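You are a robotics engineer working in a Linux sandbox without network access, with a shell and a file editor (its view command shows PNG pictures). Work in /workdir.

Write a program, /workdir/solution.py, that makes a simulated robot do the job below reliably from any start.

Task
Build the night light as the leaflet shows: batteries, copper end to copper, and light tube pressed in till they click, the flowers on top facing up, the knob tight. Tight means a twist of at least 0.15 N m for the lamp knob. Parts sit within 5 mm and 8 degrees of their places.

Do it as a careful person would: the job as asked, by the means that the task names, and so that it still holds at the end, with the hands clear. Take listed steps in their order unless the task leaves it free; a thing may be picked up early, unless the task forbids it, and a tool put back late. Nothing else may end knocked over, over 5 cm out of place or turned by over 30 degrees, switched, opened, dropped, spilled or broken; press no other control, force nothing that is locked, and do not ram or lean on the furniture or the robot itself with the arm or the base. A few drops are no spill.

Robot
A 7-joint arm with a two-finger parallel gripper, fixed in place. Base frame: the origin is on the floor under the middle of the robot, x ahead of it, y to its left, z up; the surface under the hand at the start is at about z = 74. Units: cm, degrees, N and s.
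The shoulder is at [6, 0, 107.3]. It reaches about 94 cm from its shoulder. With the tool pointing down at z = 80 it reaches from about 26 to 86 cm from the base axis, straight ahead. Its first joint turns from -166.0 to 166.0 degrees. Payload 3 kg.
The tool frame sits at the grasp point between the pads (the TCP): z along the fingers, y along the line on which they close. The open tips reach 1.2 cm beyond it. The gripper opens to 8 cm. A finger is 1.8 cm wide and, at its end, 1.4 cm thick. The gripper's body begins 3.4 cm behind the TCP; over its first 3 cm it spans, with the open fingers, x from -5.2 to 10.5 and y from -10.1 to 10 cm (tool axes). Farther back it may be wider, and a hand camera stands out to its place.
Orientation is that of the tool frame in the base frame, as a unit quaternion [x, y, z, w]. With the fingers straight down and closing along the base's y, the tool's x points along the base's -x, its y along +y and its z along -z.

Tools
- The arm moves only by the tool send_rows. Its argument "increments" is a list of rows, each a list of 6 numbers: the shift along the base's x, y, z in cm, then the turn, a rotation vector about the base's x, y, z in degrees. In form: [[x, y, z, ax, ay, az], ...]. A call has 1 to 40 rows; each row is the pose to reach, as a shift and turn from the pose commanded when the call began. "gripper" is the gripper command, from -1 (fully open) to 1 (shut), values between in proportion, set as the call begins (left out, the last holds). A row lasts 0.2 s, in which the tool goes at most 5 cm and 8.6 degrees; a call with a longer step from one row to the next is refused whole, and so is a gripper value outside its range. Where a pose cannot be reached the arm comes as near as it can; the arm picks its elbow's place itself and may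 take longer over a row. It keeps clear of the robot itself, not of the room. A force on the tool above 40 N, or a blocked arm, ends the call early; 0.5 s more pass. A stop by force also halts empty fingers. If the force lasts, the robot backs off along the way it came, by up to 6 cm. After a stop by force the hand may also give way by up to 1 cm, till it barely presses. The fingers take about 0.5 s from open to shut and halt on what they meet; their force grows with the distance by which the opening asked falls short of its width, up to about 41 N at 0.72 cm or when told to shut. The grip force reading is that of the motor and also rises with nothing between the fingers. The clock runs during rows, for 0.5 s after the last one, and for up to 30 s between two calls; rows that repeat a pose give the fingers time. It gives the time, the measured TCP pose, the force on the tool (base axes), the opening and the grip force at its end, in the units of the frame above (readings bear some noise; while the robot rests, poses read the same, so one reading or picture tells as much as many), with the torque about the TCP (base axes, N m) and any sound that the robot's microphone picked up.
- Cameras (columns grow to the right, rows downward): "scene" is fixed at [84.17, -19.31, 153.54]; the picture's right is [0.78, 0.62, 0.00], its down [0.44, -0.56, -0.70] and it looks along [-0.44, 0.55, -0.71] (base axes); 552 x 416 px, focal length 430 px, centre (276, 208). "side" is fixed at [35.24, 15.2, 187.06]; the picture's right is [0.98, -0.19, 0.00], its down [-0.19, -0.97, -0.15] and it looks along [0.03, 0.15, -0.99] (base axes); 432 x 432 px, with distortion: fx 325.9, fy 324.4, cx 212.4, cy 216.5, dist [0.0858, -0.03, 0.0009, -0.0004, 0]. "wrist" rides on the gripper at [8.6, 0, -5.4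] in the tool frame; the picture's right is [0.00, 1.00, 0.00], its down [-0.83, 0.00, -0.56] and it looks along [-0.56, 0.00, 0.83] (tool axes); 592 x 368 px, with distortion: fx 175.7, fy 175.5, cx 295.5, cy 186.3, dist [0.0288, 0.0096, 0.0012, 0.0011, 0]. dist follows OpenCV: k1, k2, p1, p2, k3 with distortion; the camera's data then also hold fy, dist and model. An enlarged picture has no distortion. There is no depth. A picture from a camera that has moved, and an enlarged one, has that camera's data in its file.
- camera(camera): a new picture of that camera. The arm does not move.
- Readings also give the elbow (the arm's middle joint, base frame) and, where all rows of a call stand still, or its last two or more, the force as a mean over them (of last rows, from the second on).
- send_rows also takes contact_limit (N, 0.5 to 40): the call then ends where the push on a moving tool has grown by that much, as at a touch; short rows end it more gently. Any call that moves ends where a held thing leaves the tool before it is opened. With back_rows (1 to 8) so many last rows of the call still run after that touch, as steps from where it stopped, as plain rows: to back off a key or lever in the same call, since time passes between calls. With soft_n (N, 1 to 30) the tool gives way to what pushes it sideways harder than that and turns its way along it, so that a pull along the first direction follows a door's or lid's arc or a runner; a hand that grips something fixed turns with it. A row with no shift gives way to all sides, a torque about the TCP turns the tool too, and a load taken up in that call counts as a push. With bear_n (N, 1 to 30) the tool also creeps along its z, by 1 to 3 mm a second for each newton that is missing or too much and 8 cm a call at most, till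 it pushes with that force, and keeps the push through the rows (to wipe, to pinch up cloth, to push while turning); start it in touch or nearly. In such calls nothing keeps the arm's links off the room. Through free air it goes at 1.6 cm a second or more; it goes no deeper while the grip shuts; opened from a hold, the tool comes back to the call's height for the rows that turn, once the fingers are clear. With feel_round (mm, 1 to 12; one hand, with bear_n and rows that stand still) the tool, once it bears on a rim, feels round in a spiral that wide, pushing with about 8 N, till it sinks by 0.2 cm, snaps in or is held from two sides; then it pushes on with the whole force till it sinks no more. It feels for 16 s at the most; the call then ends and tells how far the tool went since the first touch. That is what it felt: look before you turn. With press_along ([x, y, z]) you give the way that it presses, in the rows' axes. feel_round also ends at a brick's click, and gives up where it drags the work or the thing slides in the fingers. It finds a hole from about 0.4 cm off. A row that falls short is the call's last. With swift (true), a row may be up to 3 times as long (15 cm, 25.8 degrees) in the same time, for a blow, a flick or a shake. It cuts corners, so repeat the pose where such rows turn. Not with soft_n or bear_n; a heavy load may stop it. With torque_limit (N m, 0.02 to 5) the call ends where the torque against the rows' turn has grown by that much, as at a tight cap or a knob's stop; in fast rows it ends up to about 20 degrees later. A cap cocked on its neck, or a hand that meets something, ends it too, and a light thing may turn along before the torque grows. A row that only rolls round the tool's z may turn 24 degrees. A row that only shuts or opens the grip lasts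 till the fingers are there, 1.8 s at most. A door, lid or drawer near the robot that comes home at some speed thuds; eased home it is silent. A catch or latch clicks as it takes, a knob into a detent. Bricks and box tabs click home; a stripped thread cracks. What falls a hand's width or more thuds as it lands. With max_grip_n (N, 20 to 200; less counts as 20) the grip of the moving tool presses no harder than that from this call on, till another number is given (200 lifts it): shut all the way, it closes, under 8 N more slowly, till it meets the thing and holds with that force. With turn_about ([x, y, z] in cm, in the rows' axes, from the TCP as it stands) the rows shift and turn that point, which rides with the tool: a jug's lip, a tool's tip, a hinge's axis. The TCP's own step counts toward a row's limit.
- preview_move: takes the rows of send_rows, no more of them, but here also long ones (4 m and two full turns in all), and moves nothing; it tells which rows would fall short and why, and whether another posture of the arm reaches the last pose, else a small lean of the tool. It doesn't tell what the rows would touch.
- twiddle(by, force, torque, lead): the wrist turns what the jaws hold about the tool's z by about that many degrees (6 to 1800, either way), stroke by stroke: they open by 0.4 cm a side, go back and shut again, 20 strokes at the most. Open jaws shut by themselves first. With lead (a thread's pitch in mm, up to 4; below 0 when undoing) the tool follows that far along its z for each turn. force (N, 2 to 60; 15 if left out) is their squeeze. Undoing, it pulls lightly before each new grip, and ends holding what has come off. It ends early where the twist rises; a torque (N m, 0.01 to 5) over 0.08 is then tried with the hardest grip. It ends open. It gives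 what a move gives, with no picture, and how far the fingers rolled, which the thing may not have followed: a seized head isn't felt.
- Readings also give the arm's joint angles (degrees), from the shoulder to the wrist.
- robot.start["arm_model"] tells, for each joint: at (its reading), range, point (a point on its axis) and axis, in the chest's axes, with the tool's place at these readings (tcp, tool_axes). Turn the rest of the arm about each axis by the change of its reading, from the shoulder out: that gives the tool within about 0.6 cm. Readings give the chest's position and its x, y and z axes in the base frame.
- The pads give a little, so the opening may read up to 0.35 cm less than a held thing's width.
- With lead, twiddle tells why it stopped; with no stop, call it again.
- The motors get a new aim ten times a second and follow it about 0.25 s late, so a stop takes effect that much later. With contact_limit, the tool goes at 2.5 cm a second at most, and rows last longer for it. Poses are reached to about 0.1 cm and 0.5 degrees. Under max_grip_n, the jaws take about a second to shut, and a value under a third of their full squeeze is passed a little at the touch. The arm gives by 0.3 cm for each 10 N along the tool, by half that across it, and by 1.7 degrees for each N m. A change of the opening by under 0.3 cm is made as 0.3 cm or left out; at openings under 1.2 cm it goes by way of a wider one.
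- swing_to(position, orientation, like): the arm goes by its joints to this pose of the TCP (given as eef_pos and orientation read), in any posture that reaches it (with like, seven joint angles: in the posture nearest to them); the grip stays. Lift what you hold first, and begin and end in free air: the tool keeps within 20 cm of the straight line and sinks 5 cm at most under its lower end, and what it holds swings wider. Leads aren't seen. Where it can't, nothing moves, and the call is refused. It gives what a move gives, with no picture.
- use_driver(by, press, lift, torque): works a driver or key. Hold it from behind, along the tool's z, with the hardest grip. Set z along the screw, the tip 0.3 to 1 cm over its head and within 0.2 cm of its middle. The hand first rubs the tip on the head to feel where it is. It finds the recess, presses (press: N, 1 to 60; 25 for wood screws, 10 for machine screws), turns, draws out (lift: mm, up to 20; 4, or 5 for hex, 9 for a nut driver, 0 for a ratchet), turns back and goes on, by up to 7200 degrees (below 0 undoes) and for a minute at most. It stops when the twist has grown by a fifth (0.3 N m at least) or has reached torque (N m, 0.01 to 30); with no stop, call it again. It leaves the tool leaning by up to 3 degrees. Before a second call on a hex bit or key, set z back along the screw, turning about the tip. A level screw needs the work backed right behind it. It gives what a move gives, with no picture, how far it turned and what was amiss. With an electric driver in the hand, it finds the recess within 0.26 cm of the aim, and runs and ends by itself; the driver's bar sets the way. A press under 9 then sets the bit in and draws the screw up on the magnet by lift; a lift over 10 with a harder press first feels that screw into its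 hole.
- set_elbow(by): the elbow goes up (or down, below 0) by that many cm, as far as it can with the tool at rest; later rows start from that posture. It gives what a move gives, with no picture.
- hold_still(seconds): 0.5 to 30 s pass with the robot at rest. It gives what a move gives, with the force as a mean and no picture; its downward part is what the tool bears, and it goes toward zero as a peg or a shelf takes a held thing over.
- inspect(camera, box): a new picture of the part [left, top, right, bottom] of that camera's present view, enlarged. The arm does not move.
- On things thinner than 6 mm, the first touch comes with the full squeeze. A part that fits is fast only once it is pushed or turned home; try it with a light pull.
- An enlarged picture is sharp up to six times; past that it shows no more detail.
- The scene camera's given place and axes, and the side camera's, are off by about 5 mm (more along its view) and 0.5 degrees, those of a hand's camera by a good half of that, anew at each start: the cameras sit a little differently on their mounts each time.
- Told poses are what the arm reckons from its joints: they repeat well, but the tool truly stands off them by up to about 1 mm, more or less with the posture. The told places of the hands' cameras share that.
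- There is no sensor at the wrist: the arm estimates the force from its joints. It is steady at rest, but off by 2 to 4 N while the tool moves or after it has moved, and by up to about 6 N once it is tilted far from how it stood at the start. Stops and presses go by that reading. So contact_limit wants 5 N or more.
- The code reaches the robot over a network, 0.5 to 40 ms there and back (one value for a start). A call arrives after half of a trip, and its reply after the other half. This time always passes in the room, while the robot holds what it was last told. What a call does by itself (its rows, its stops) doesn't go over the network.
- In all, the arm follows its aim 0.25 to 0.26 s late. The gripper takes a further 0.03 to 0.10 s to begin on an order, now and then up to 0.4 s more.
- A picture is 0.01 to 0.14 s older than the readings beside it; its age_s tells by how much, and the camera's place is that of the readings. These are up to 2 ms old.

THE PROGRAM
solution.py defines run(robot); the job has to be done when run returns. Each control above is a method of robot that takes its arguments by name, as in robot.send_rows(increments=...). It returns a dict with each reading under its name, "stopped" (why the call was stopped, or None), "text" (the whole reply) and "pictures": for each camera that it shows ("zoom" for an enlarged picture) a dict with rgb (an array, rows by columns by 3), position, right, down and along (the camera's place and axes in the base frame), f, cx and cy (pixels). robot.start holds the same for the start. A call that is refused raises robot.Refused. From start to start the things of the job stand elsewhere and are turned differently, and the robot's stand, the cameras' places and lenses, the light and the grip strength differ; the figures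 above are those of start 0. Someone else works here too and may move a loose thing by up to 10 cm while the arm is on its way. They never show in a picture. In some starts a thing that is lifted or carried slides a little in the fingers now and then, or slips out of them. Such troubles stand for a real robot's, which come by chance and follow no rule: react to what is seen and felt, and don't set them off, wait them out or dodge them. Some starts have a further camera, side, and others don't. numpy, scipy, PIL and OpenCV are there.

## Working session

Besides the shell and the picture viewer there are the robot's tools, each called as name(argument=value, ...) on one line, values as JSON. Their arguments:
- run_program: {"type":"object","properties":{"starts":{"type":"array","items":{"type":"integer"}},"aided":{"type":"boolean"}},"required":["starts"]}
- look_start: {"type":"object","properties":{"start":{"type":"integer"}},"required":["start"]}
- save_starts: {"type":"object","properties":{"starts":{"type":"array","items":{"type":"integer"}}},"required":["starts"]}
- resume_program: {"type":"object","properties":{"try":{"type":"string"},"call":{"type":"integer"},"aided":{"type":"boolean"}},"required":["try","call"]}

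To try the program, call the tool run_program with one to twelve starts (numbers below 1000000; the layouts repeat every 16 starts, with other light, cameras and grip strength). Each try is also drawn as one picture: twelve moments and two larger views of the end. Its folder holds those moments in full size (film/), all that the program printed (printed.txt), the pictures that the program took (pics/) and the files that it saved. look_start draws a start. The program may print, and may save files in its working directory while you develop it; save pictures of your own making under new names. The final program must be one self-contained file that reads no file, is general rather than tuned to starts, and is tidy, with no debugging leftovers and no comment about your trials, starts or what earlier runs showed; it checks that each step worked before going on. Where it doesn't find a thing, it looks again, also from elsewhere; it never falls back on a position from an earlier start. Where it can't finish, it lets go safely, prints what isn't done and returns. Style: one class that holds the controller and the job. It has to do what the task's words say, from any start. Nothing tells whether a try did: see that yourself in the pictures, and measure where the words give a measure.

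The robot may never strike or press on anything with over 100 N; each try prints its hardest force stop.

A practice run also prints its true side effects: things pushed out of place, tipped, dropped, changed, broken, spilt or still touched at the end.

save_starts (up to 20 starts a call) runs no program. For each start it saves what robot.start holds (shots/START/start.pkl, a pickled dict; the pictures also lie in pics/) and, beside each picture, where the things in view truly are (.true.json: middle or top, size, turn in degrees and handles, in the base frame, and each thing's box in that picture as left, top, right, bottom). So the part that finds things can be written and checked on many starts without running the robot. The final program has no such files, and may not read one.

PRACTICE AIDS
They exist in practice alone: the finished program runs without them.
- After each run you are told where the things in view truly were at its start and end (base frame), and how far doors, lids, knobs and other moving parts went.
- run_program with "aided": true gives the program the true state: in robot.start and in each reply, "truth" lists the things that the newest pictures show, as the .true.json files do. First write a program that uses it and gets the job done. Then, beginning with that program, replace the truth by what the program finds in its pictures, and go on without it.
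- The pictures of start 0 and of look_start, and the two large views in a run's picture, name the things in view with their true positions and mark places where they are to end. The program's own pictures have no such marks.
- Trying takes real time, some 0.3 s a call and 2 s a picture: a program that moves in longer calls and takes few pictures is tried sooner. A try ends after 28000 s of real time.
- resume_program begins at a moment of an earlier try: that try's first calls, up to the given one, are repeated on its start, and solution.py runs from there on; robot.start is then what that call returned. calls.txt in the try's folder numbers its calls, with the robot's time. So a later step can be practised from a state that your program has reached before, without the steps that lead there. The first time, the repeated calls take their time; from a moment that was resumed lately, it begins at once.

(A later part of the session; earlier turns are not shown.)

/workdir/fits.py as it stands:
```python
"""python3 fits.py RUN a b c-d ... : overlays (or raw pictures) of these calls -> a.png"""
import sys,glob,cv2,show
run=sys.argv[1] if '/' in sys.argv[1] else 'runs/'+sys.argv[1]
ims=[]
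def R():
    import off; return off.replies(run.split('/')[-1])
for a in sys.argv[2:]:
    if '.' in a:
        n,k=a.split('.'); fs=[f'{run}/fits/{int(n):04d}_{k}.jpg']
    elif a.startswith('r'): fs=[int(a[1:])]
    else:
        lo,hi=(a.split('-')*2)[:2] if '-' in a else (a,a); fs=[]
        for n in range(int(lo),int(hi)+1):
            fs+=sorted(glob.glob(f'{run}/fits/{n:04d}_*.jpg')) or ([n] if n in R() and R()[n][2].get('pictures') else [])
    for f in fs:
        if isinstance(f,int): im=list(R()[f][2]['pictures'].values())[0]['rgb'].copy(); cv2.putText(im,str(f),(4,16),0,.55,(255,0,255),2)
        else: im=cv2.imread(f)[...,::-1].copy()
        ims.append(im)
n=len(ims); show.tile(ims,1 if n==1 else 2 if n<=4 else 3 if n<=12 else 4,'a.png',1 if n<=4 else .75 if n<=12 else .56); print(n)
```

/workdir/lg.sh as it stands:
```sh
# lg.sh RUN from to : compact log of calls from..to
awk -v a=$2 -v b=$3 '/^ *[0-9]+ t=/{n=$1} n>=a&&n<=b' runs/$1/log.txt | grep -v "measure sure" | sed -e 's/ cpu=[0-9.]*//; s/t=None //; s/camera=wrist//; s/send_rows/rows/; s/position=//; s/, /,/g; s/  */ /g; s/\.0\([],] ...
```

View /workdir/b.png

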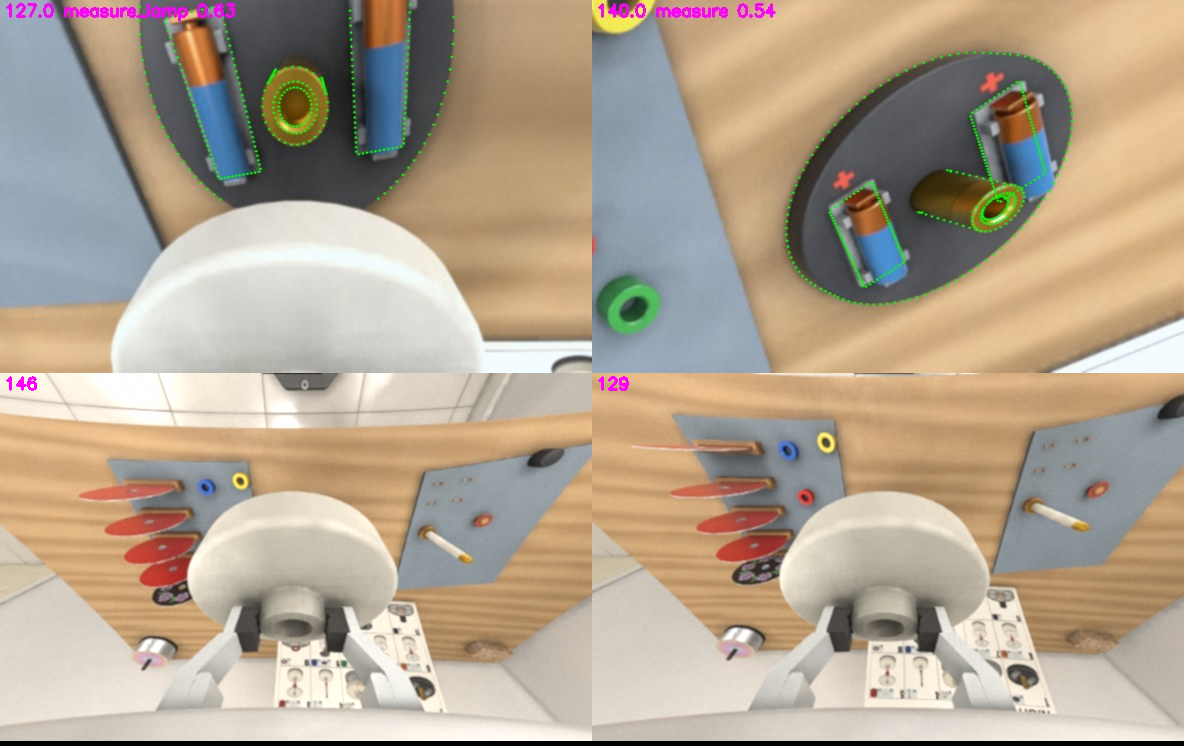

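```bash
cd /workdir; grep -n "===\|!!!" runs/024_start9/log.txt | head -6;  sh lg.sh 024_start9 88 112 190; echo; grep -n "===\|!!!" runs/024_start13/log.txt | head -3; sh lg.sh 024_start13 52 76 190
```

```text
114:=== do first battery (state 46)
168:=== do second battery (state 82)
235:!!! second battery the hand does not get where it should
236:=== recover (state 123)
239:=== do second battery (state 125)
251:!!! second battery the hand does not get where it should
 88 t=93.0 rows n=3 to=[0,0.07,-4.99,0.13,-0.04,-0.1] -> p=[0.42,77.04,80.01] F=[2.4,-0.5,1.5] w=6.72 
 89 inspect 
 fit0 measure score 0.02 at [ 0.45 76.99 75.6 ] axis [-0.09 -1. -0.04]
 90 t=94.2 rows n=2 to=[-0.02,-0.07,5.54,0.13,-0.04,-0.1] -> p=[0.47,77,85.56] F=[0.2,1.2,-0.4] w=6.72 
 91 t=97.5 swing_to [1.2,66.5,97.5] like=[94,26,0,97,0,57,-0] -> p=[1.25,66.53,97.5] F=[1.1,1,-0.2] w=6.72 
 92 camera 
 93 inspect 
 fit0 measure score 0.82 at [ 5.92 77.62 75.59] axis [ 0.99 -0.12 -0.01]
 remember second battery [ 5.92 77.62 75.59] axis [ 0.99 -0.12 -0.01] | ERR [-0.14 0.02 0.09] truth yaw 83.0 tilt 94
 94 t=102.3 rows n=1 to=[0,0,0,0,0,0] gripper=-0.42 -> p=[1.25,66.54,97.5] F=[1.9,0.5,0.6] w=5.72 
 95 t=107.7 swing_to [5.8,77,85.6] like=[90,54,0,68,-0,56,-174] -> p=[5.85,77.06,85.6] F=[0.3,-0.6,0.2] w=5.72 
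 96 inspect 
 fit0 measure score 0.78 at [ 6.03 77.65 75.77] axis [ 0.99 -0.15 -0.06]
 fit1 measure score 0.78 at [ 6.03 77.65 75.77] axis [ 0.99 -0.14 -0.06]
 remember second battery [ 6.03 77.65 75.77] axis [ 0.99 -0.14 -0.06] | ERR [-0.03 0.06 0.27] truth yaw 83.0 tilt 94
 97 t=111.7 rows n=1 to=[0.53,0.14,-0.37,0.51,3.6,-1.62] -> p=[6.4,77.19,85.19] F=[1.8,0.3,0.5] w=5.72 
 98 t=114.2 rows n=10 to=[-0.32,0.24,-4.94,-0.27,-0.03,-0.3] contact_limit=6 -> p=[6.11,77.42,80.28] F=[0.3,-0.2,0.9] w=5.72 
 99 t=114.9 rows n=1 to=[-0.03,0.01,-0.03,0.15,0.02,0.1] -> p=[5.99,77.45,80.25] F=[0.9,-1.5,0.5] w=5.72 
 100 inspect 
 fit0 measure score 0.79 at [ 6.06 77.62 75.66] axis [ 0.99 -0.12 -0. ]
 remember second battery [ 6.06 77.62 75.66] axis [ 0.99 -0.12 -0. ] | ERR [-0. 0.02 0.16] truth yaw 83.0 tilt 94
 101 t=115.9 rows n=1 to=[0.06,-0.02,-1.43,0.15,0.02,0.1] -> p=[6.08,77.4,78.76] F=[-2.1,1.9,2] w=5.72 
 102 t=117.7 rows n=6 to=[-0.16,0.13,-2.13,-0.2,-0.11,-0.31] contact_limit=6 -> p=[5.88,77.49,76.64] F=[-0.2,-0.5,1.3] w=5.72 
 103 t=119.2 rows n=1 to=[0,0,0,0,0,0] gripper=1.0 max_grip_n=200 -> p=[5.88,77.49,76.63] F=[-0.3,-0.5,1.4] w=4.97 
 104 t=120.7 rows n=5 to=[0,0,3,0,0,0] -> p=[5.91,77.54,79.66] F=[-0.3,-1.4,-1.1] w=4.97 
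 105 t=121.4 rows n=1 to=[0,0,3,0,0,0] -> p=[5.94,77.53,82.6] F=[-0.1,0,0.6] w=4.97 
 106 t=124.0 swing_to [6,77.5,88.6] like=[86,53,5,66,-1,59,-172] -> p=[5.98,77.48,88.59] F=[0.4,-0.6,0.2] w=4.97 
 107 t=126.3 swing_to [49.6,67.8,85.2] like=[58,61,0,57,-3,55,-157] -> p=[49.45,67.9,85.14] F=[1.7,0.4,-0.4] w=4.97 
 108 inspect 
 fit0 measure_held score 0.85 at [49.42 67.88 85.07] axis [ 0.13 0.03 -0.99]
 held second battery moved 0.21 in_hand [ 0.09 -0.03 1.06] axis [-0.01 1. -0.05] | ERR [-0.08 0.03 0.12] truth yaw 16.0 tilt 101
 109 inspect 
 fit0 measure_lamp score 0.75 at [47.09 65.93 74.08] axis [-0. -0. 1.]
 lamp ok [47.09 65.93 74.08] yaw -143.6 tilt 0.00 | ERR [-0.01 -0.07 -2.62] truth yaw -144.0 tilt 0
 110 t=127.5 rows n=2 to=[0.12,-0.15,-2.7,2.6,1.43,0.79] -> p=[49.48,67.77,82.58] F=[2.2,-0.3,1.3] w=4.97 
 111 t=129.5 rows n=2 to=[0.09,-0.02,-3.04,-0.34,-0.15,0.21] -> p=[49.77,67.64,79.47] F=[0.1,1.5,0.6] w=4.97 
 112 t=130.2 rows n=1 to=[-0.2,0.11,0.07,0.15,-0.08,-0.24] -> p=[49.64,67.72,79.6] F=[1.7,0.6,0.1] w=4.97 

113:=== do first battery (state 40)
177:!!! first battery it did not click
178:=== recover (state 81)
 52 t=110.8 rows n=6 to=[-0.21,-0.5,-2.14,-0.04,-0.34,-0.09] contact_limit=6 -> p=[25.04,63.6,76.85] F=[-2.6,-1.4,-0.9] w=3.46 
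 53 t=111.7 rows n=1 to=[0,0,0,0,0,0] gripper=1.0 max_grip_n=200 -> p=[25.04,63.59,76.88] F=[-3,-0.7,-1.1] w=1.25 
 54 t=113.3 rows n=5 to=[0,0,3,0,0,0] -> p=[24.99,63.54,79.83] F=[-3.3,-0.5,-2] w=1.25 
 55 t=114.0 rows n=1 to=[0,0,3,0,0,0] -> p=[25.05,63.52,82.81] F=[-1.8,-0.3,-0.3] w=1.25 
 56 t=115.9 swing_to [25,63.6,94.8] like=[70,35,4,83,-0,75,-65] -> p=[24.96,63.53,94.84] F=[-1.5,0.5,-1.3] w=1.25 
 57 t=120.8 swing_to [53,49.6,85] like=[53,36,-8,118,-10,-6,113] -> p=[52.96,49.53,84.92] F=[-2.2,1.1,-0.7] w=1.24 
 58 inspect 
 fit0 measure_held score 0.88 at [53.1 49.52 84.87] axis [ 0.42 0.34 -0.84]
 held first battery moved 0.14 in_hand [0.06 0. 1.23] axis [-1. -0. -0.09] | ERR [ 0.08 -0.05 0.22] truth yaw -147.0 tilt 32
 59 inspect 
 fit0 measure_lamp score 0.59 at [56.15 51.41 74.1 ] axis [ 0. -0. 1.]
 lamp ok [56.15 51.41 74.1 ] yaw -145.6 tilt 0.00 | ERR [ 0.25 -0.09 -2.6 ] truth yaw -147.0 tilt 0
 60 t=122.2 rows n=2 to=[-0.06,-0.48,-2.44,0.84,0.55,1.31] -> p=[52.95,49.13,82.54] F=[-2.8,0.3,-0.1] w=1.24 
 61 t=123.1 rows n=2 to=[-0.05,-0.08,-2.96,-0.36,0.04,0.2] -> p=[52.91,48.96,79.55] F=[-3,0.2,0.3] w=1.24 
 62 t=125.1 rows n=7 to=[0,0,-0.27,0,0,0] -> p=[52.92,48.98,79.28] F=[-2.5,0.6,-0.8] w=1.24 
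 63 t=127.0 rows n=7 to=[0,0,-0.27,0,0,0] -> p=[52.92,49,79.08] F=[-1.1,-0.5,-0.2] w=1.24 
 64 t=129.0 rows n=7 to=[0,0,-0.27,0,0,0] -> p=[52.88,49.02,78.86] F=[-1.3,-0.7,2.4] w=1.24 
 65 t=130.9 rows n=7 to=[0,0,-0.27,0,0,0] -> p=[52.86,49.06,78.7] F=[-4.1,1.5,3.4] w=1.23 
 66 t=131.9 rows n=1 to=[0.04,-0.01,-0.22,0.26,-0.07,-0.01] contact_limit=6 -> p=[52.82,49.03,78.68] F=[-2.2,0.8,-1.1] w=1.23 stopped in row 1: the force on the tool changed by as much as wa
 lowered True sway 0.15 left 1.00 release 0.80 entry 3.60
 67 t=132.8 rows n=1 to=[0,0,0,0,0,0] gripper=0.42 -> p=[52.82,49.03,78.68] F=[-1,1.5,-2.3] w=2.33 
 68 t=134.0 rows n=3 to=[0,0,5.4,0,0,0] -> p=[52.92,49.01,84.11] F=[-1.8,0.5,-2] w=2.33 
 69 inspect 
 fit0 measure score 0.80 at [53.22 49.64 77.43] axis [ 0.52 -0.82 0.22]
 70 t=137.7 swing_to [53.2,49.6,89.6] like=[46,35,-0,95,-0,50,12] -> p=[53.22,49.64,89.61] F=[-3.3,0.8,-1.7] w=2.33 
 71 t=138.6 swing_to [53.2,49.6,83.6] like=[46,41,-0,95,-0,45,12] -> p=[53.19,49.59,83.59] F=[-2.3,-0.3,-0.7] w=2.33 
 72 t=139.5 rows n=1 to=[0,0,0,0,0,0] gripper=1.0 max_grip_n=200 -> p=[53.18,49.59,83.57] F=[-1.9,0.1,-0.2] w=0.0 
 73 t=140.7 rows n=3 to=[0.01,0.07,-4.02,-0.14,0.08,-0.02] -> p=[53.21,49.74,79.56] F=[-3.6,0,0.7] w=0.0 
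 74 t=141.6 rows n=2 to=[0,0,-0.25,0,0,0] -> p=[53.24,49.74,79.5] F=[-3.7,-0.4,3.5] w=0.0 
 75 t=142.6 rows n=2 to=[0,0,-0.25,0,0,0] -> p=[53.27,49.77,79.48] F=[-4.5,-0.1,6.5] w=0.0 
 76 t=143.5 rows n=2 to=[0,0,-0.25,0,0,0] -> p=[53.27,49.78,79.46] F=[-4.1,-1.2,10.2] w=0.0 
```

```bash
cd /workdir; sh lg.sh 024_start9 112 128 190; python3 fits.py 024_start3 r103 r121 r133; cp a.png m0.png; python3 fits.py 024_start13 r58 r59 r69 r84 ; cp a.png m1.png;  python3 fits.py 024_start9 r108 r109 r119 r126; python3 - <<'E'
import cv2,numpy as np
ims=[cv2.imread(f) for f in ('m0.png','m1.png','a.png')]
cv2.imwrite('b.png',cv2.resize(np.vstack(ims),None,fx=.85,fy=.85))
E
```

```text
 112 t=130.2 rows n=1 to=[-0.2,0.11,0.07,0.15,-0.08,-0.24] -> p=[49.64,67.72,79.6] F=[1.7,0.6,0.1] w=4.97 
 113 t=132.1 rows n=7 to=[0,0,-0.29,0,0,0] -> p=[49.62,67.72,79.3] F=[0.9,0,-1.2] w=4.97 
 114 t=134.0 rows n=7 to=[0,0,-0.29,0,0,0] -> p=[49.59,67.72,78.91] F=[0.2,0,1.8] w=4.97 
 115 t=135.9 rows n=7 to=[0,0,-0.29,0,0,0] -> p=[49.59,67.71,78.76] F=[0.6,0.2,1.8] w=4.97 
 116 t=137.9 rows n=7 to=[0,0,-0.29,0,0,0] -> p=[49.57,67.78,78.44] F=[-2,-0.1,0.4] w=4.97 
 lowered True sway 0.15 left 0.80 release 0.80 entry 3.60
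 117 t=138.9 rows n=1 to=[0,0,0,0,0,0] gripper=-0.52 -> p=[49.59,67.73,78.39] F=[0.6,-0.2,0.7] w=6.08 
 118 t=140.0 rows n=3 to=[0,0,5.64,0,0,0] -> p=[49.6,67.73,84.04] F=[0,1.2,0.7] w=6.08 
 119 inspect 
 fit0 measure score 0.88 at [49.76 67.95 77.36] axis [ 0.6 -0.8 0. ]
 120 t=141.5 rows n=2 to=[0.09,0.27,-0.46,-6.88,4.74,-0.38] -> p=[49.62,67.92,83.56] F=[0.1,-0.7,1.2] w=6.08 
 121 t=142.7 rows n=1 to=[0,0,0,0,0,0] gripper=1.0 max_grip_n=200 -> p=[49.61,67.92,83.56] F=[0.2,-0.4,1.2] w=0.0 
 122 t=144.2 rows n=2 to=[0.08,0.08,-3.98,-0.07,0.22,-0.49] -> p=[49.55,67.81,82.56] F=[2.1,0.7,2] w=0.0 out of reach,approached as far as the arm can: row 1 (row 1: the arm is stretched; sh
 123 t=145.1 rows n=2 to=[0.14,0.19,-2.98,-0.07,0.22,-0.49] -> p=[49.6,67.81,81.08] F=[2.7,-1.3,0.2] w=0.0 out of reach,approached as far as the arm can: row 2 (row 2: the arm is stretched; 
!!! second battery the hand does not get where it should
=== recover (state 123)
 124 t=146.0 rows n=1 to=[0,0,0,0,0,0] gripper=0.69 -> p=[49.6,67.81,81.07] F=[2.7,-1.2,0.2] w=1.19 
 125 t=146.9 rows n=2 to=[0,0,3.03,0,0,0] -> p=[49.56,67.83,84.04] F=[1.6,0.7,-1.1] w=1.19 
=== do second battery (state 125)
 126 inspect 
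 fit0 measure score 0.89 at [49.74 67.96 77.38] axis [ 0.6 -0.8 0.01]
 127 t=148.1 rows n=1 to=[0,0,0,0,0,0] gripper=0.43 -> p=[49.56,67.83,84.05] F=[1.5,0.6,-0.8] w=2.3 
 128 inspect 
 fit0 measure score 0.89 at [49.75 67.96 77.4 ] axis [ 0.6 -0.8 0.01]
3
4Traceback (most recent call last):
  File "/workdir/fits.py", line 16, in <module>
    if isinstance(f,int): im=list(R()[f][2]['pictures'].values())[0]['rgb'].copy(); cv2.putText(im,str(f),(4,16),0,.55,(255,0,255),2)
                             ~~~~~~~~~~~~~~~~~~~~~~~~~~~~~~~~~~~~^^^
IndexError: list index out of range
```

View /workdir/b.png

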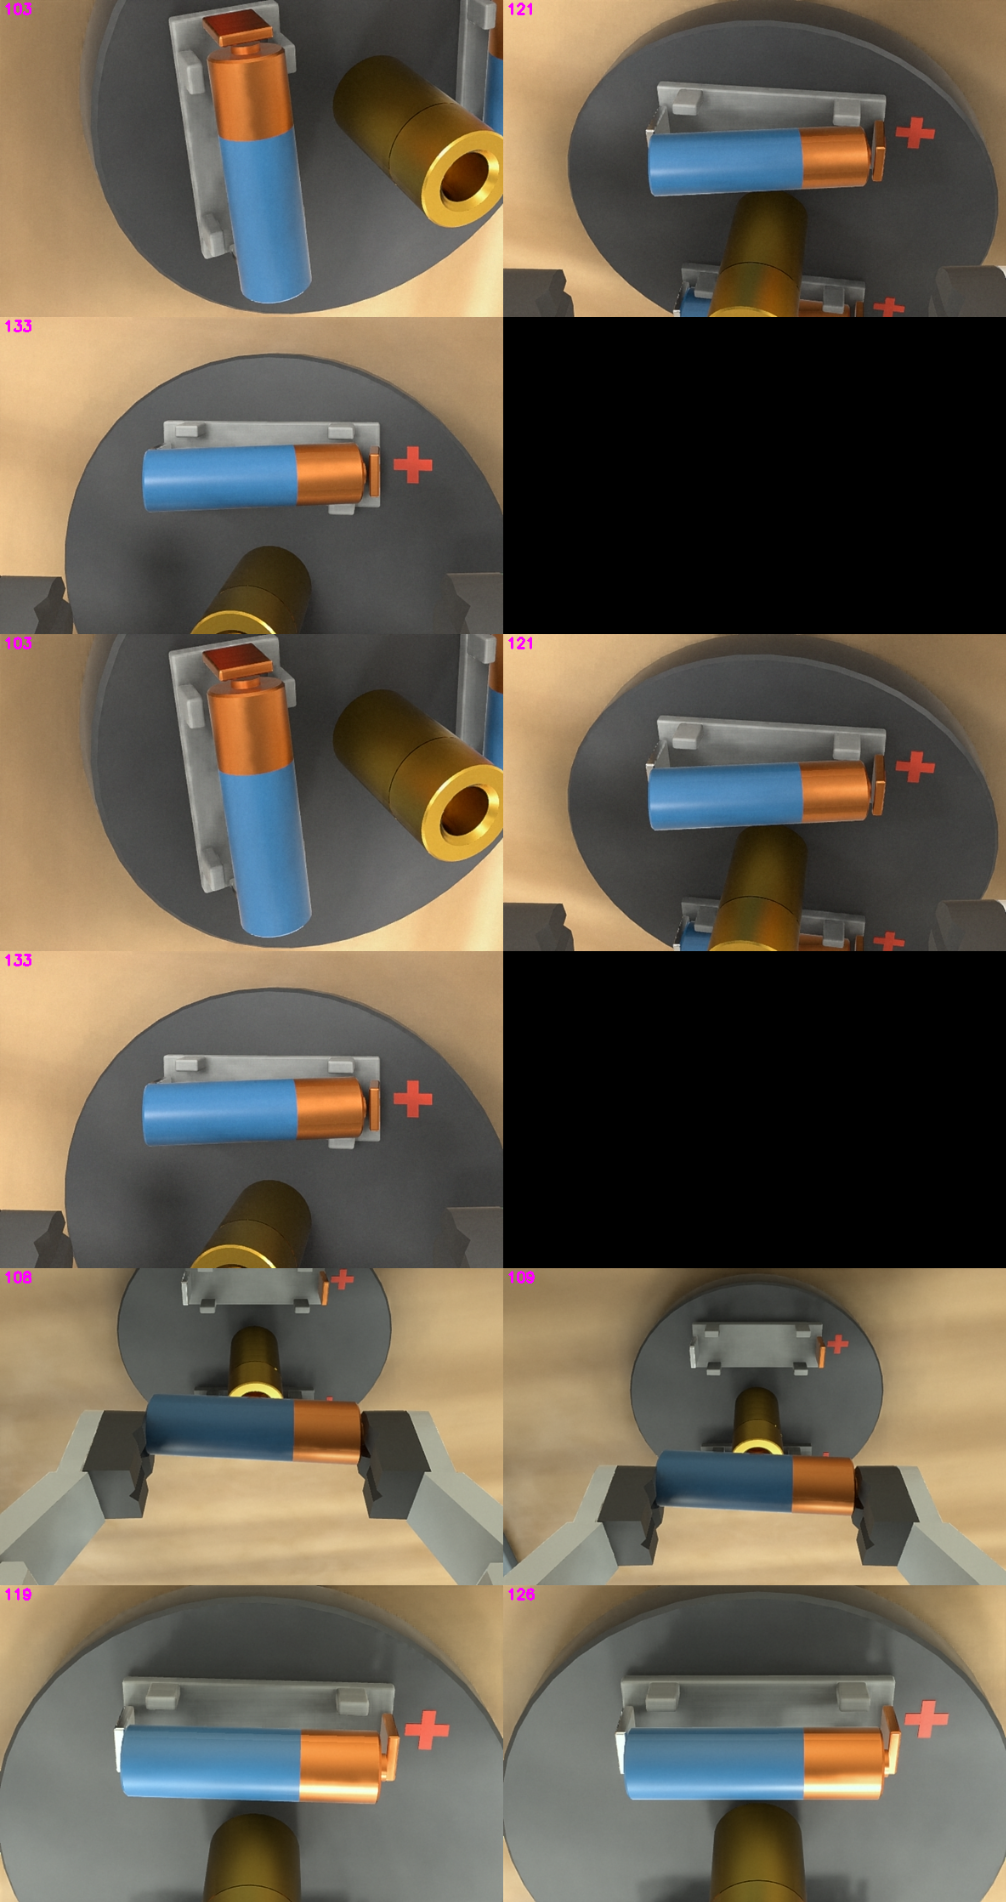

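```bash
cd /workdir && ls && wc -l src/*.py && cat build.sh devsol.py
```

```text
__pycache__
a.png
b.png
build.sh
cal0.py
cal1.pkl
cal1.py
cal2.pkl
cal2.py
col.py
core.py
data.py
dev.py
dev0.py
devsol.py
dims.py
e1.py
ed.py
ex.py
fing.py
fits.py
grid.py
job.py
lg.sh
m0.png
m1.png
mont.py
o1.txt
o2.txt
off.py
pics
rim.pkl
rimdata.py
rimshow.py
rimtest.py
rimtest2.py
runs
sh.py
shots
show.py
solution.py
src
src_v1
start0
t1.py
t2.py
t3.py
t4.py
t5.py
t6.py
t7.py
t8.py
t9.py
t_cal.py
tab.py
  106 src/a_head.py
  147 src/b_parts.py
  223 src/c_vision.py
  137 src/d_find.py
   64 src/e_arm.py
  144 src/f_plan.py
  773 src/g_job.py
 1594 total
cd /workdir; cat src/*.py > job.py
import sys
sys.path.insert(0,'/workdir')
import dev
def run(robot):
    dev.main(robot)
```

```bash
cd /workdir && cat src/a_head.py src/b_parts.py
```

```text
"""Builds the night light: batteries, cover, light tube, five rings and discs, washer, knob.

Every part is found by its colour, measured by fitting its outline in enlarged pictures of the
hand's camera, measured once more in the hand, and checked in its place before the next is fetched.
Lengths are cm, angles degrees, poses 4 x 4 matrices; a part's z is its axis of revolution.
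"""
from contextlib import suppress
from itertools import chain, islice, product
from types import SimpleNamespace

import cv2
import numpy as np
from scipy.spatial.distance import cdist
from scipy.spatial.transform import Rotation

X, Y, Z = np.eye(3)
inv = np.linalg.inv

TABLE, MAT = 74.0, 74.8
SURE, PLAIN = 0.4, 0.62     # how sure a fit has to be to count, and to leave no doubt
KNOB_TORQUE = 0.25
STIFFNESS = 25.0            # of the arm, N per cm


# ---------------------------------------------------------------- geometry

def unit(v):
    v = np.asarray(v, float)
    return v / np.maximum(np.linalg.norm(v, axis=-1, keepdims=True), 1e-12)


def norm(v):
    return float(np.linalg.norm(v))


def angle(a, b):
    return float(np.degrees(np.arccos(np.clip(unit(a) @ unit(b), -1, 1))))


def heading(v):
    return float(np.degrees(np.arctan2(v[1], v[0])))


def turn(axis, degrees):
    return cv2.Rodrigues(unit(axis) * np.radians(degrees))[0]


def turn_onto(a, b):
    """The least rotation that takes the direction a to b."""
    axis = np.cross(a, b)
    if norm(axis) < 1e-9:
        axis = np.cross(a, X if abs(unit(a)[0]) < 0.9 else Y)
    return turn(axis, angle(a, b))


def pose(rotation=None, place=(0, 0, 0)):
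    T = np.eye(4)
    if rotation is not None:
        T[:3, :3] = rotation
    T[:3, 3] = place
    return T


def shifted(T, by):
    return pose(T[:3, :3], T[:3, 3] + by)


def nudged(T, x):
    """T shifted by x[:3] and turned by the rotation vector x[3:] (radians), in its own axes."""
    return T @ pose(cv2.Rodrigues(np.asarray(x[3:], float))[0], x[:3])


def carry(T, points):
    return np.asarray(points, float) @ T[:3, :3].T + T[:3, 3]


def circle(radius, height, count):
    a = np.linspace(0, 2 * np.pi, count, endpoint=False)
    return np.c_[radius * np.cos(a), radius * np.sin(a), np.full(count, height)]


def lattice(*sides):
    return np.array(list(product(*sides)), float)


def lines(segments, gap):
    """Points and tangents along straight edges."""
    runs = [np.linspace(a, b, int(norm(b - a) / gap) + 2) for a, b in np.array(segments, float)]
    return np.vstack(runs), np.vstack([np.tile(unit(run[1] - run[0]), (len(run), 1)) for run in runs])


def frame(y, z, place):
    """The pose with these y and z axes."""
    return pose(np.column_stack([np.cross(y, z), y, z]), place)


def apart(A, B):
    """How far two poses are apart: the distance and the angle."""
    return norm(A[:3, 3] - B[:3, 3]), np.degrees(norm(cv2.Rodrigues(A[:3, :3] @ B[:3, :3].T)[0]))


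def pointing_down(yaw):
    """The tool's axes with the fingers down and the hand's camera looking toward yaw."""
    return turn(Z, yaw) @ np.diag([-1.0, 1.0, -1.0])


# ---------------------------------------------------------------- the parts and the hand

def solid(*profile):
    """A solid of revolution. Corners are (radius, height, shows as a line), outer side going up."""
    corners = np.array(profile, float)
    rh = corners[:, :2]
    along = np.roll(rh, -1, axis=0) - rh
    low, high, radius = rh[:, 1].min(), rh[:, 1].max(), rh[:, 0].max()
    section = np.zeros((int((high - low) * 50) + 5, int(radius * 50) + 5), np.uint8)
    cv2.fillPoly(section, [np.round((rh - (0, low)) * 50 + (0, 2)).astype(np.int32)], 1)
    skin = [circle(r, h, max(1, int(9 * r))) for a, d in zip(rh, along)
            for r, h in a + np.outer(np.arange(0, 1, 0.7 / max(norm(d), 0.7)), d)]
    return SimpleNamespace(rh=rh, lined=corners[:, 2] > 0, normals=unit(np.c_[along[:, 1], -along[:, 0]]),
                           low=low, high=high, radius=radius, skin=np.vstack(skin),
                           section=cv2.erode(section, np.ones((5, 5), np.uint8)))


RING = solid((0.85, -0.9, 1), (1.4, -0.88, 1), (1.4, 0.88, 1), (0.85, 0.9, 1), (0.75, 0.8, 1), (0.75, -0.8, 1))
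BATTERY = solid((0, -2.5, 0), (0.7, -2.48, 1), (0.7, 0.9, 1), (0.7, 2.36, 1), (0, 2.38, 0))
COVER = solid((1.1, 0, 0), (5.9, 0, 0), (5.9, 2.1, 0), (5.83, 2.26, 0), (5.6, 2.36, 0), (1.8, 2.7, 0),
              (1.79, 3.82, 1), (1.1, 3.84, 1))
TUBE = solid((0, -12.4, 0), (0.5, -12.4, 0), (0.5, -11.2, 0), (1.3, -11.2, 0), (1.3, -11.0, 1), (0.7, -11.0, 1),
             (0.7, -1.7, 1), (0.7, -0.5, 0), (0.38, 0, 1), (0, 0, 0))
DISC = solid((0.75, -0.06, 1), (6.0, -0.06, 1), (6.0, 0.06, 1), (0.75, 0.06, 1))
WASHER = solid((0.8, -0.1, 1), (1.5, -0.1, 1), (1.5, 0.1, 1), (0.8, 0.1, 1))
KNOB = solid((0.7, -1.0, 1), (1.39, -1.0, 1), (1.39, 0.85, 0), (1.3, 0.95, 1), (0, 0.95, 0), (0, 0.6, 0), (0.7, 0.6, 0))
FOOT = solid((0, 0, 0), (6.1, 0, 0), (6.1, 1.55, 0), (1.05, 1.6, 0), (1.05, 5.48, 1), (0.7, 5.5, 1), (0.53, 5.33, 1),
             (0.53, 4.2, 0), (0, 4.2, 0))

CLIP_EDGES = [((s * xa, ya, 1.8), (s * xb, yb, 1.8)) for s in (-1, 1) for xa, ya, xb, yb in (
    (2.25, -2.7, 2.25, 2.7), (4.35, -2.7, 4.35, 2.7), (2.35, -2.82, 4.25, -2.82), (2.35, 2.82, 4.25, 2.82))]


def lies(level, *tilts):
    """Ways to lie, each a rotation and the level of the coloured spot; tilts are (degrees, directions)."""
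    return [(turn(Z, 360 * k / count) @ turn(Y, tilt), level) for tilt, count in tilts for k in range(count)]


def band(radius, *heights):
    return np.vstack([circle(radius, h, 10) for h in heights])


def kind(shape, colours, radius, anchor, ways, patches, **rest):
    """A kind of part. It is spotted as a patch of these colours and radius, round the height anchor on its axis.

    patches are points that must show certain colours; a disc's back has the colour back. It may be off its ways to
    lie by tilt and spin. The pads take it at the height grip, where it is width wide, and reach depth beyond.
    two_faced parts fit either way up; one that slides lies free on the table.
    """
    return SimpleNamespace(**{**dict(shape=shape, colours=colours, radius=radius, anchor=anchor * Z, ways=ways,
                                     patches=patches, segments=(), tilt=10, spin=0.01, grip=0.0, depth=0.6,
                                     width=2 * shape.radius, two_faced=False, slides=False, back=None), **rest})


RING_COLOURS = ("red", "orange", "yellow", "green", "blue")
KINDS = {
    "foot": kind(FOOT, "black", 5.8, 1.6, [(turn(Z, a), 75.6) for a in range(0, 360, 8)],
                 [(circle(5.4, 1.6, 24), "black"), (lattice((-3.6, -3, 3, 3.6), (-2.2, -1, 0, 1, 2.2), (1.8,)), "grey azure"),
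                  (lattice((-3.3, 3.3), (3.3, 3.55, 3.8), (1.6,)), "red copper")],
                 segments=CLIP_EDGES, tilt=0.01, spin=6),
    "battery": kind(BATTERY, "azure", 0.9, -0.8, lies(75.4, (90, 24)),
                    [(band(0.3, -2, -1.2, -0.4, 0.3), "azure"), (band(0.3, 1.4, 2), "copper")], depth=0.25, slides=True),
    "cover": kind(COVER, "white", 5.6, 2.0, lies(76.7, (0, 1), (7, 4)), [(band(4, 2.3), "grey"), (band(5.3, 1.2), "grey")],
                  tilt=5, grip=3.3, depth=0.5, width=3.55),
    "tube": kind(TUBE, "brass", 0.8, -0.9, lies(86.6, (0, 1)) + lies(75.5, (93, 36)),
                 [(band(0.3, -0.5, -1.2), "brass copper"), (band(0.3, -3, -5, -7, -9), "grey")], tilt=3, grip=-3.1, width=1.4),
    "washer": kind(WASHER, "red", 1.4, 0, lies(75.9, (0, 1)) + lies(74.9, (0, 1)) + lies(75.4, (30, 4)),
                   [(circle(1.15, 0, 20), "red")], tilt=6, depth=0.45, two_faced=True),
    "knob": kind(KNOB, "black", 1.4, 0, lies(75.7, (0, 1), (24, 4), (90, 6)), [(band(1.0, -0.6, 0.6), "black")],
                 grip=0.1, slides=True),
    "disc": kind(DISC, "red", 5.5, 0, lies(74.9, (0, 1), (10, 6)), [(band(5, 0), "red"), (band(2.5, 0), "red")],
                 tilt=4, depth=3.3, two_faced=True),
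    "flower disc": kind(DISC, "black violet green", 5.5, 0, lies(74.9, (0, 1), (10, 6)),
                        [(band(5.5, 0), "black violet green")], tilt=4, depth=2.1, back="red"),
    **{f"{colour} ring": kind(RING, colour, 1.4, 0, lies(75.5, (0, 1), (24, 5), (90, 5)),
                              [(band(1.1, -0.6, 0.6), colour)], two_faced=True, slides=True) for colour in RING_COLOURS}}


def step(name, kind, height, rest=0.0):
    """A step of the leaflet: the part's place is at height over the foot's bottom; it first comes to rest above that."""
    return SimpleNamespace(name=name, sort=kind, kind=KINDS[kind], height=height, rest=rest)


STEPS = [step("first battery", "battery", 2.58, 0.8), step("second battery", "battery", 2.58, 0.8),
         step("cover", "cover", 1.6), step("tube", "tube", 16.75, 0.1),
         *(part for k, colour in enumerate(RING_COLOURS) for part in (
             step(f"{colour} ring", f"{colour} ring", 6.66 + 1.92 * k),
             step(f"mirror disc {k + 1}", "disc", 7.62 + 1.92 * k) if k < 4 else step("flower disc", "flower disc", 15.3))),
         step("washer", "washer", 15.46), step("knob", "knob", 16.58, 0.8)]
STEP = {part.name: part for part in STEPS}
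DISCS = [part.name for part in STEPS if part.kind.shape is DISC]


def lamp_kind(count):
    """The lamp as it shows after that many steps: its top wide part and what stands on that."""
    if count < 3:
        return KINDS["foot"]
    wide = max(i for i in range(count) if STEPS[i].kind.shape.radius > 5)
    base, top = STEPS[wide].kind, STEPS[wide].height + STEPS[wide].kind.shape.high
    if base.shape is COVER:
        profile = [(0, 0, 0), (6.1, 0, 0), (6.1, 1.55, 0)] + [(r, h + 1.6, r < 1.795) for r, h in COVER.rh[1:-1]]
    else:
        profile = [(0, top - 0.12, 0), (6, top - 0.12, 0), (6, top, 1)]
    for part in STEPS[wide + 1:count]:
        radius, height = (1.3, 5.75) if part.sort == "tube" else (part.kind.shape.radius, part.height + part.kind.shape.high)
        profile, top = profile + [(radius, top, 1), (radius, height, 1)], height
    if count == 3:
        profile += [(1.05, 5.45, 1), (1.05, 5.5, 1), (0.7, 5.5, 1), (0.53, 5.33, 1), (0.53, 4.2, 0), (0, 4.2, 0)]
    elif top < 16:
        profile += [(0.7, top, 1), (0.7, max(15.05, top + 0.01), 1), (0.7, 16.25, 0), (0.38, 16.75, 1), (0, 16.75, 0)]
    else:
        profile += [(0, top, 0)]
    anchor = STEPS[wide].height + base.anchor[2]
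    return kind(solid(*profile), base.colours, base.radius, anchor, lies(TABLE + anchor, (0, 1)),
                [(points + STEPS[wide].height * Z, colours) for points, colours in base.patches], tilt=0.01)


# The leaflet's board: its frame has its origin amid the lower edge, y up the page and z toward the reader.
LEAFLET = np.array([(-21, 0, -0.5), (21, 32.3, 0)])
LEAFLET_LEAN = turn(X, 55)
DISC_LEVEL, DISC_SPACING = 81.2, 5.6

# The hand's camera in the tool frame, as it is told; the true one is measured against the pads.
MOUNT = pose(np.array([[0, -0.8269, -0.5624], [1, 0, 0], [0, -0.5624, 0.8269]]), (8.6, 0, -5.43))

PAD_EDGES = [((0.875, 4.948, -0.5), (0.875, 4.948, 0.65)), ((0.875, 5.435, -0.5), (0.875, 5.435, 0.65)),
             ((0.8, 4.82, -0.63), (-0.7, 4.82, -0.63)), ((0.875, 4.85, 0.927), (0.875, 4.1, 0.907)),
             ((-0.875, 4.75, -0.605), (-0.875, 4.1, -0.605))]

FINGER = [((-0.9, 0, -0.6), (0.9, 1.47, 1.2)), ((-1.0, 0.9, -1.0), (1.0, 1.72, -0.6)),
          ((-1.05, 0.9, -1.5), (1.05, 2.1, -1.0)), ((-1.2, 1.2, -3.4), (1.2, 2.7, -1.5))]
BODY = [((-2.2, -10.2, -6), (2.2, 10.2, -3.4)), ((-3.2, -10.3, -11.5), (3.2, 10.3, -6)),
        ((-5.4, -1.8, -8.5), (-3, 1.8, -4.5)), ((-4.6, -9.3, -16), (4.6, 10, -11)),
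        ((3, -0.7, -10), (8, 0.7, -6.3)), ((7, -1.5, -8.6), (10.8, 1.5, -4.8))]


def bounds(shape):
    return np.array([(-shape.radius, -shape.radius, shape.low), (shape.radius, shape.radius, shape.high)])


def hand_boxes(width):
    """Boxes (low corner, high corner) in the tool frame: eight for the fingers, then the body's."""
    right = np.array(FINGER, float) + (0, width / 2, 0)
    left = np.sort(right * (1, -1, 1), axis=1)
    return np.concatenate([right, left, BODY])
```

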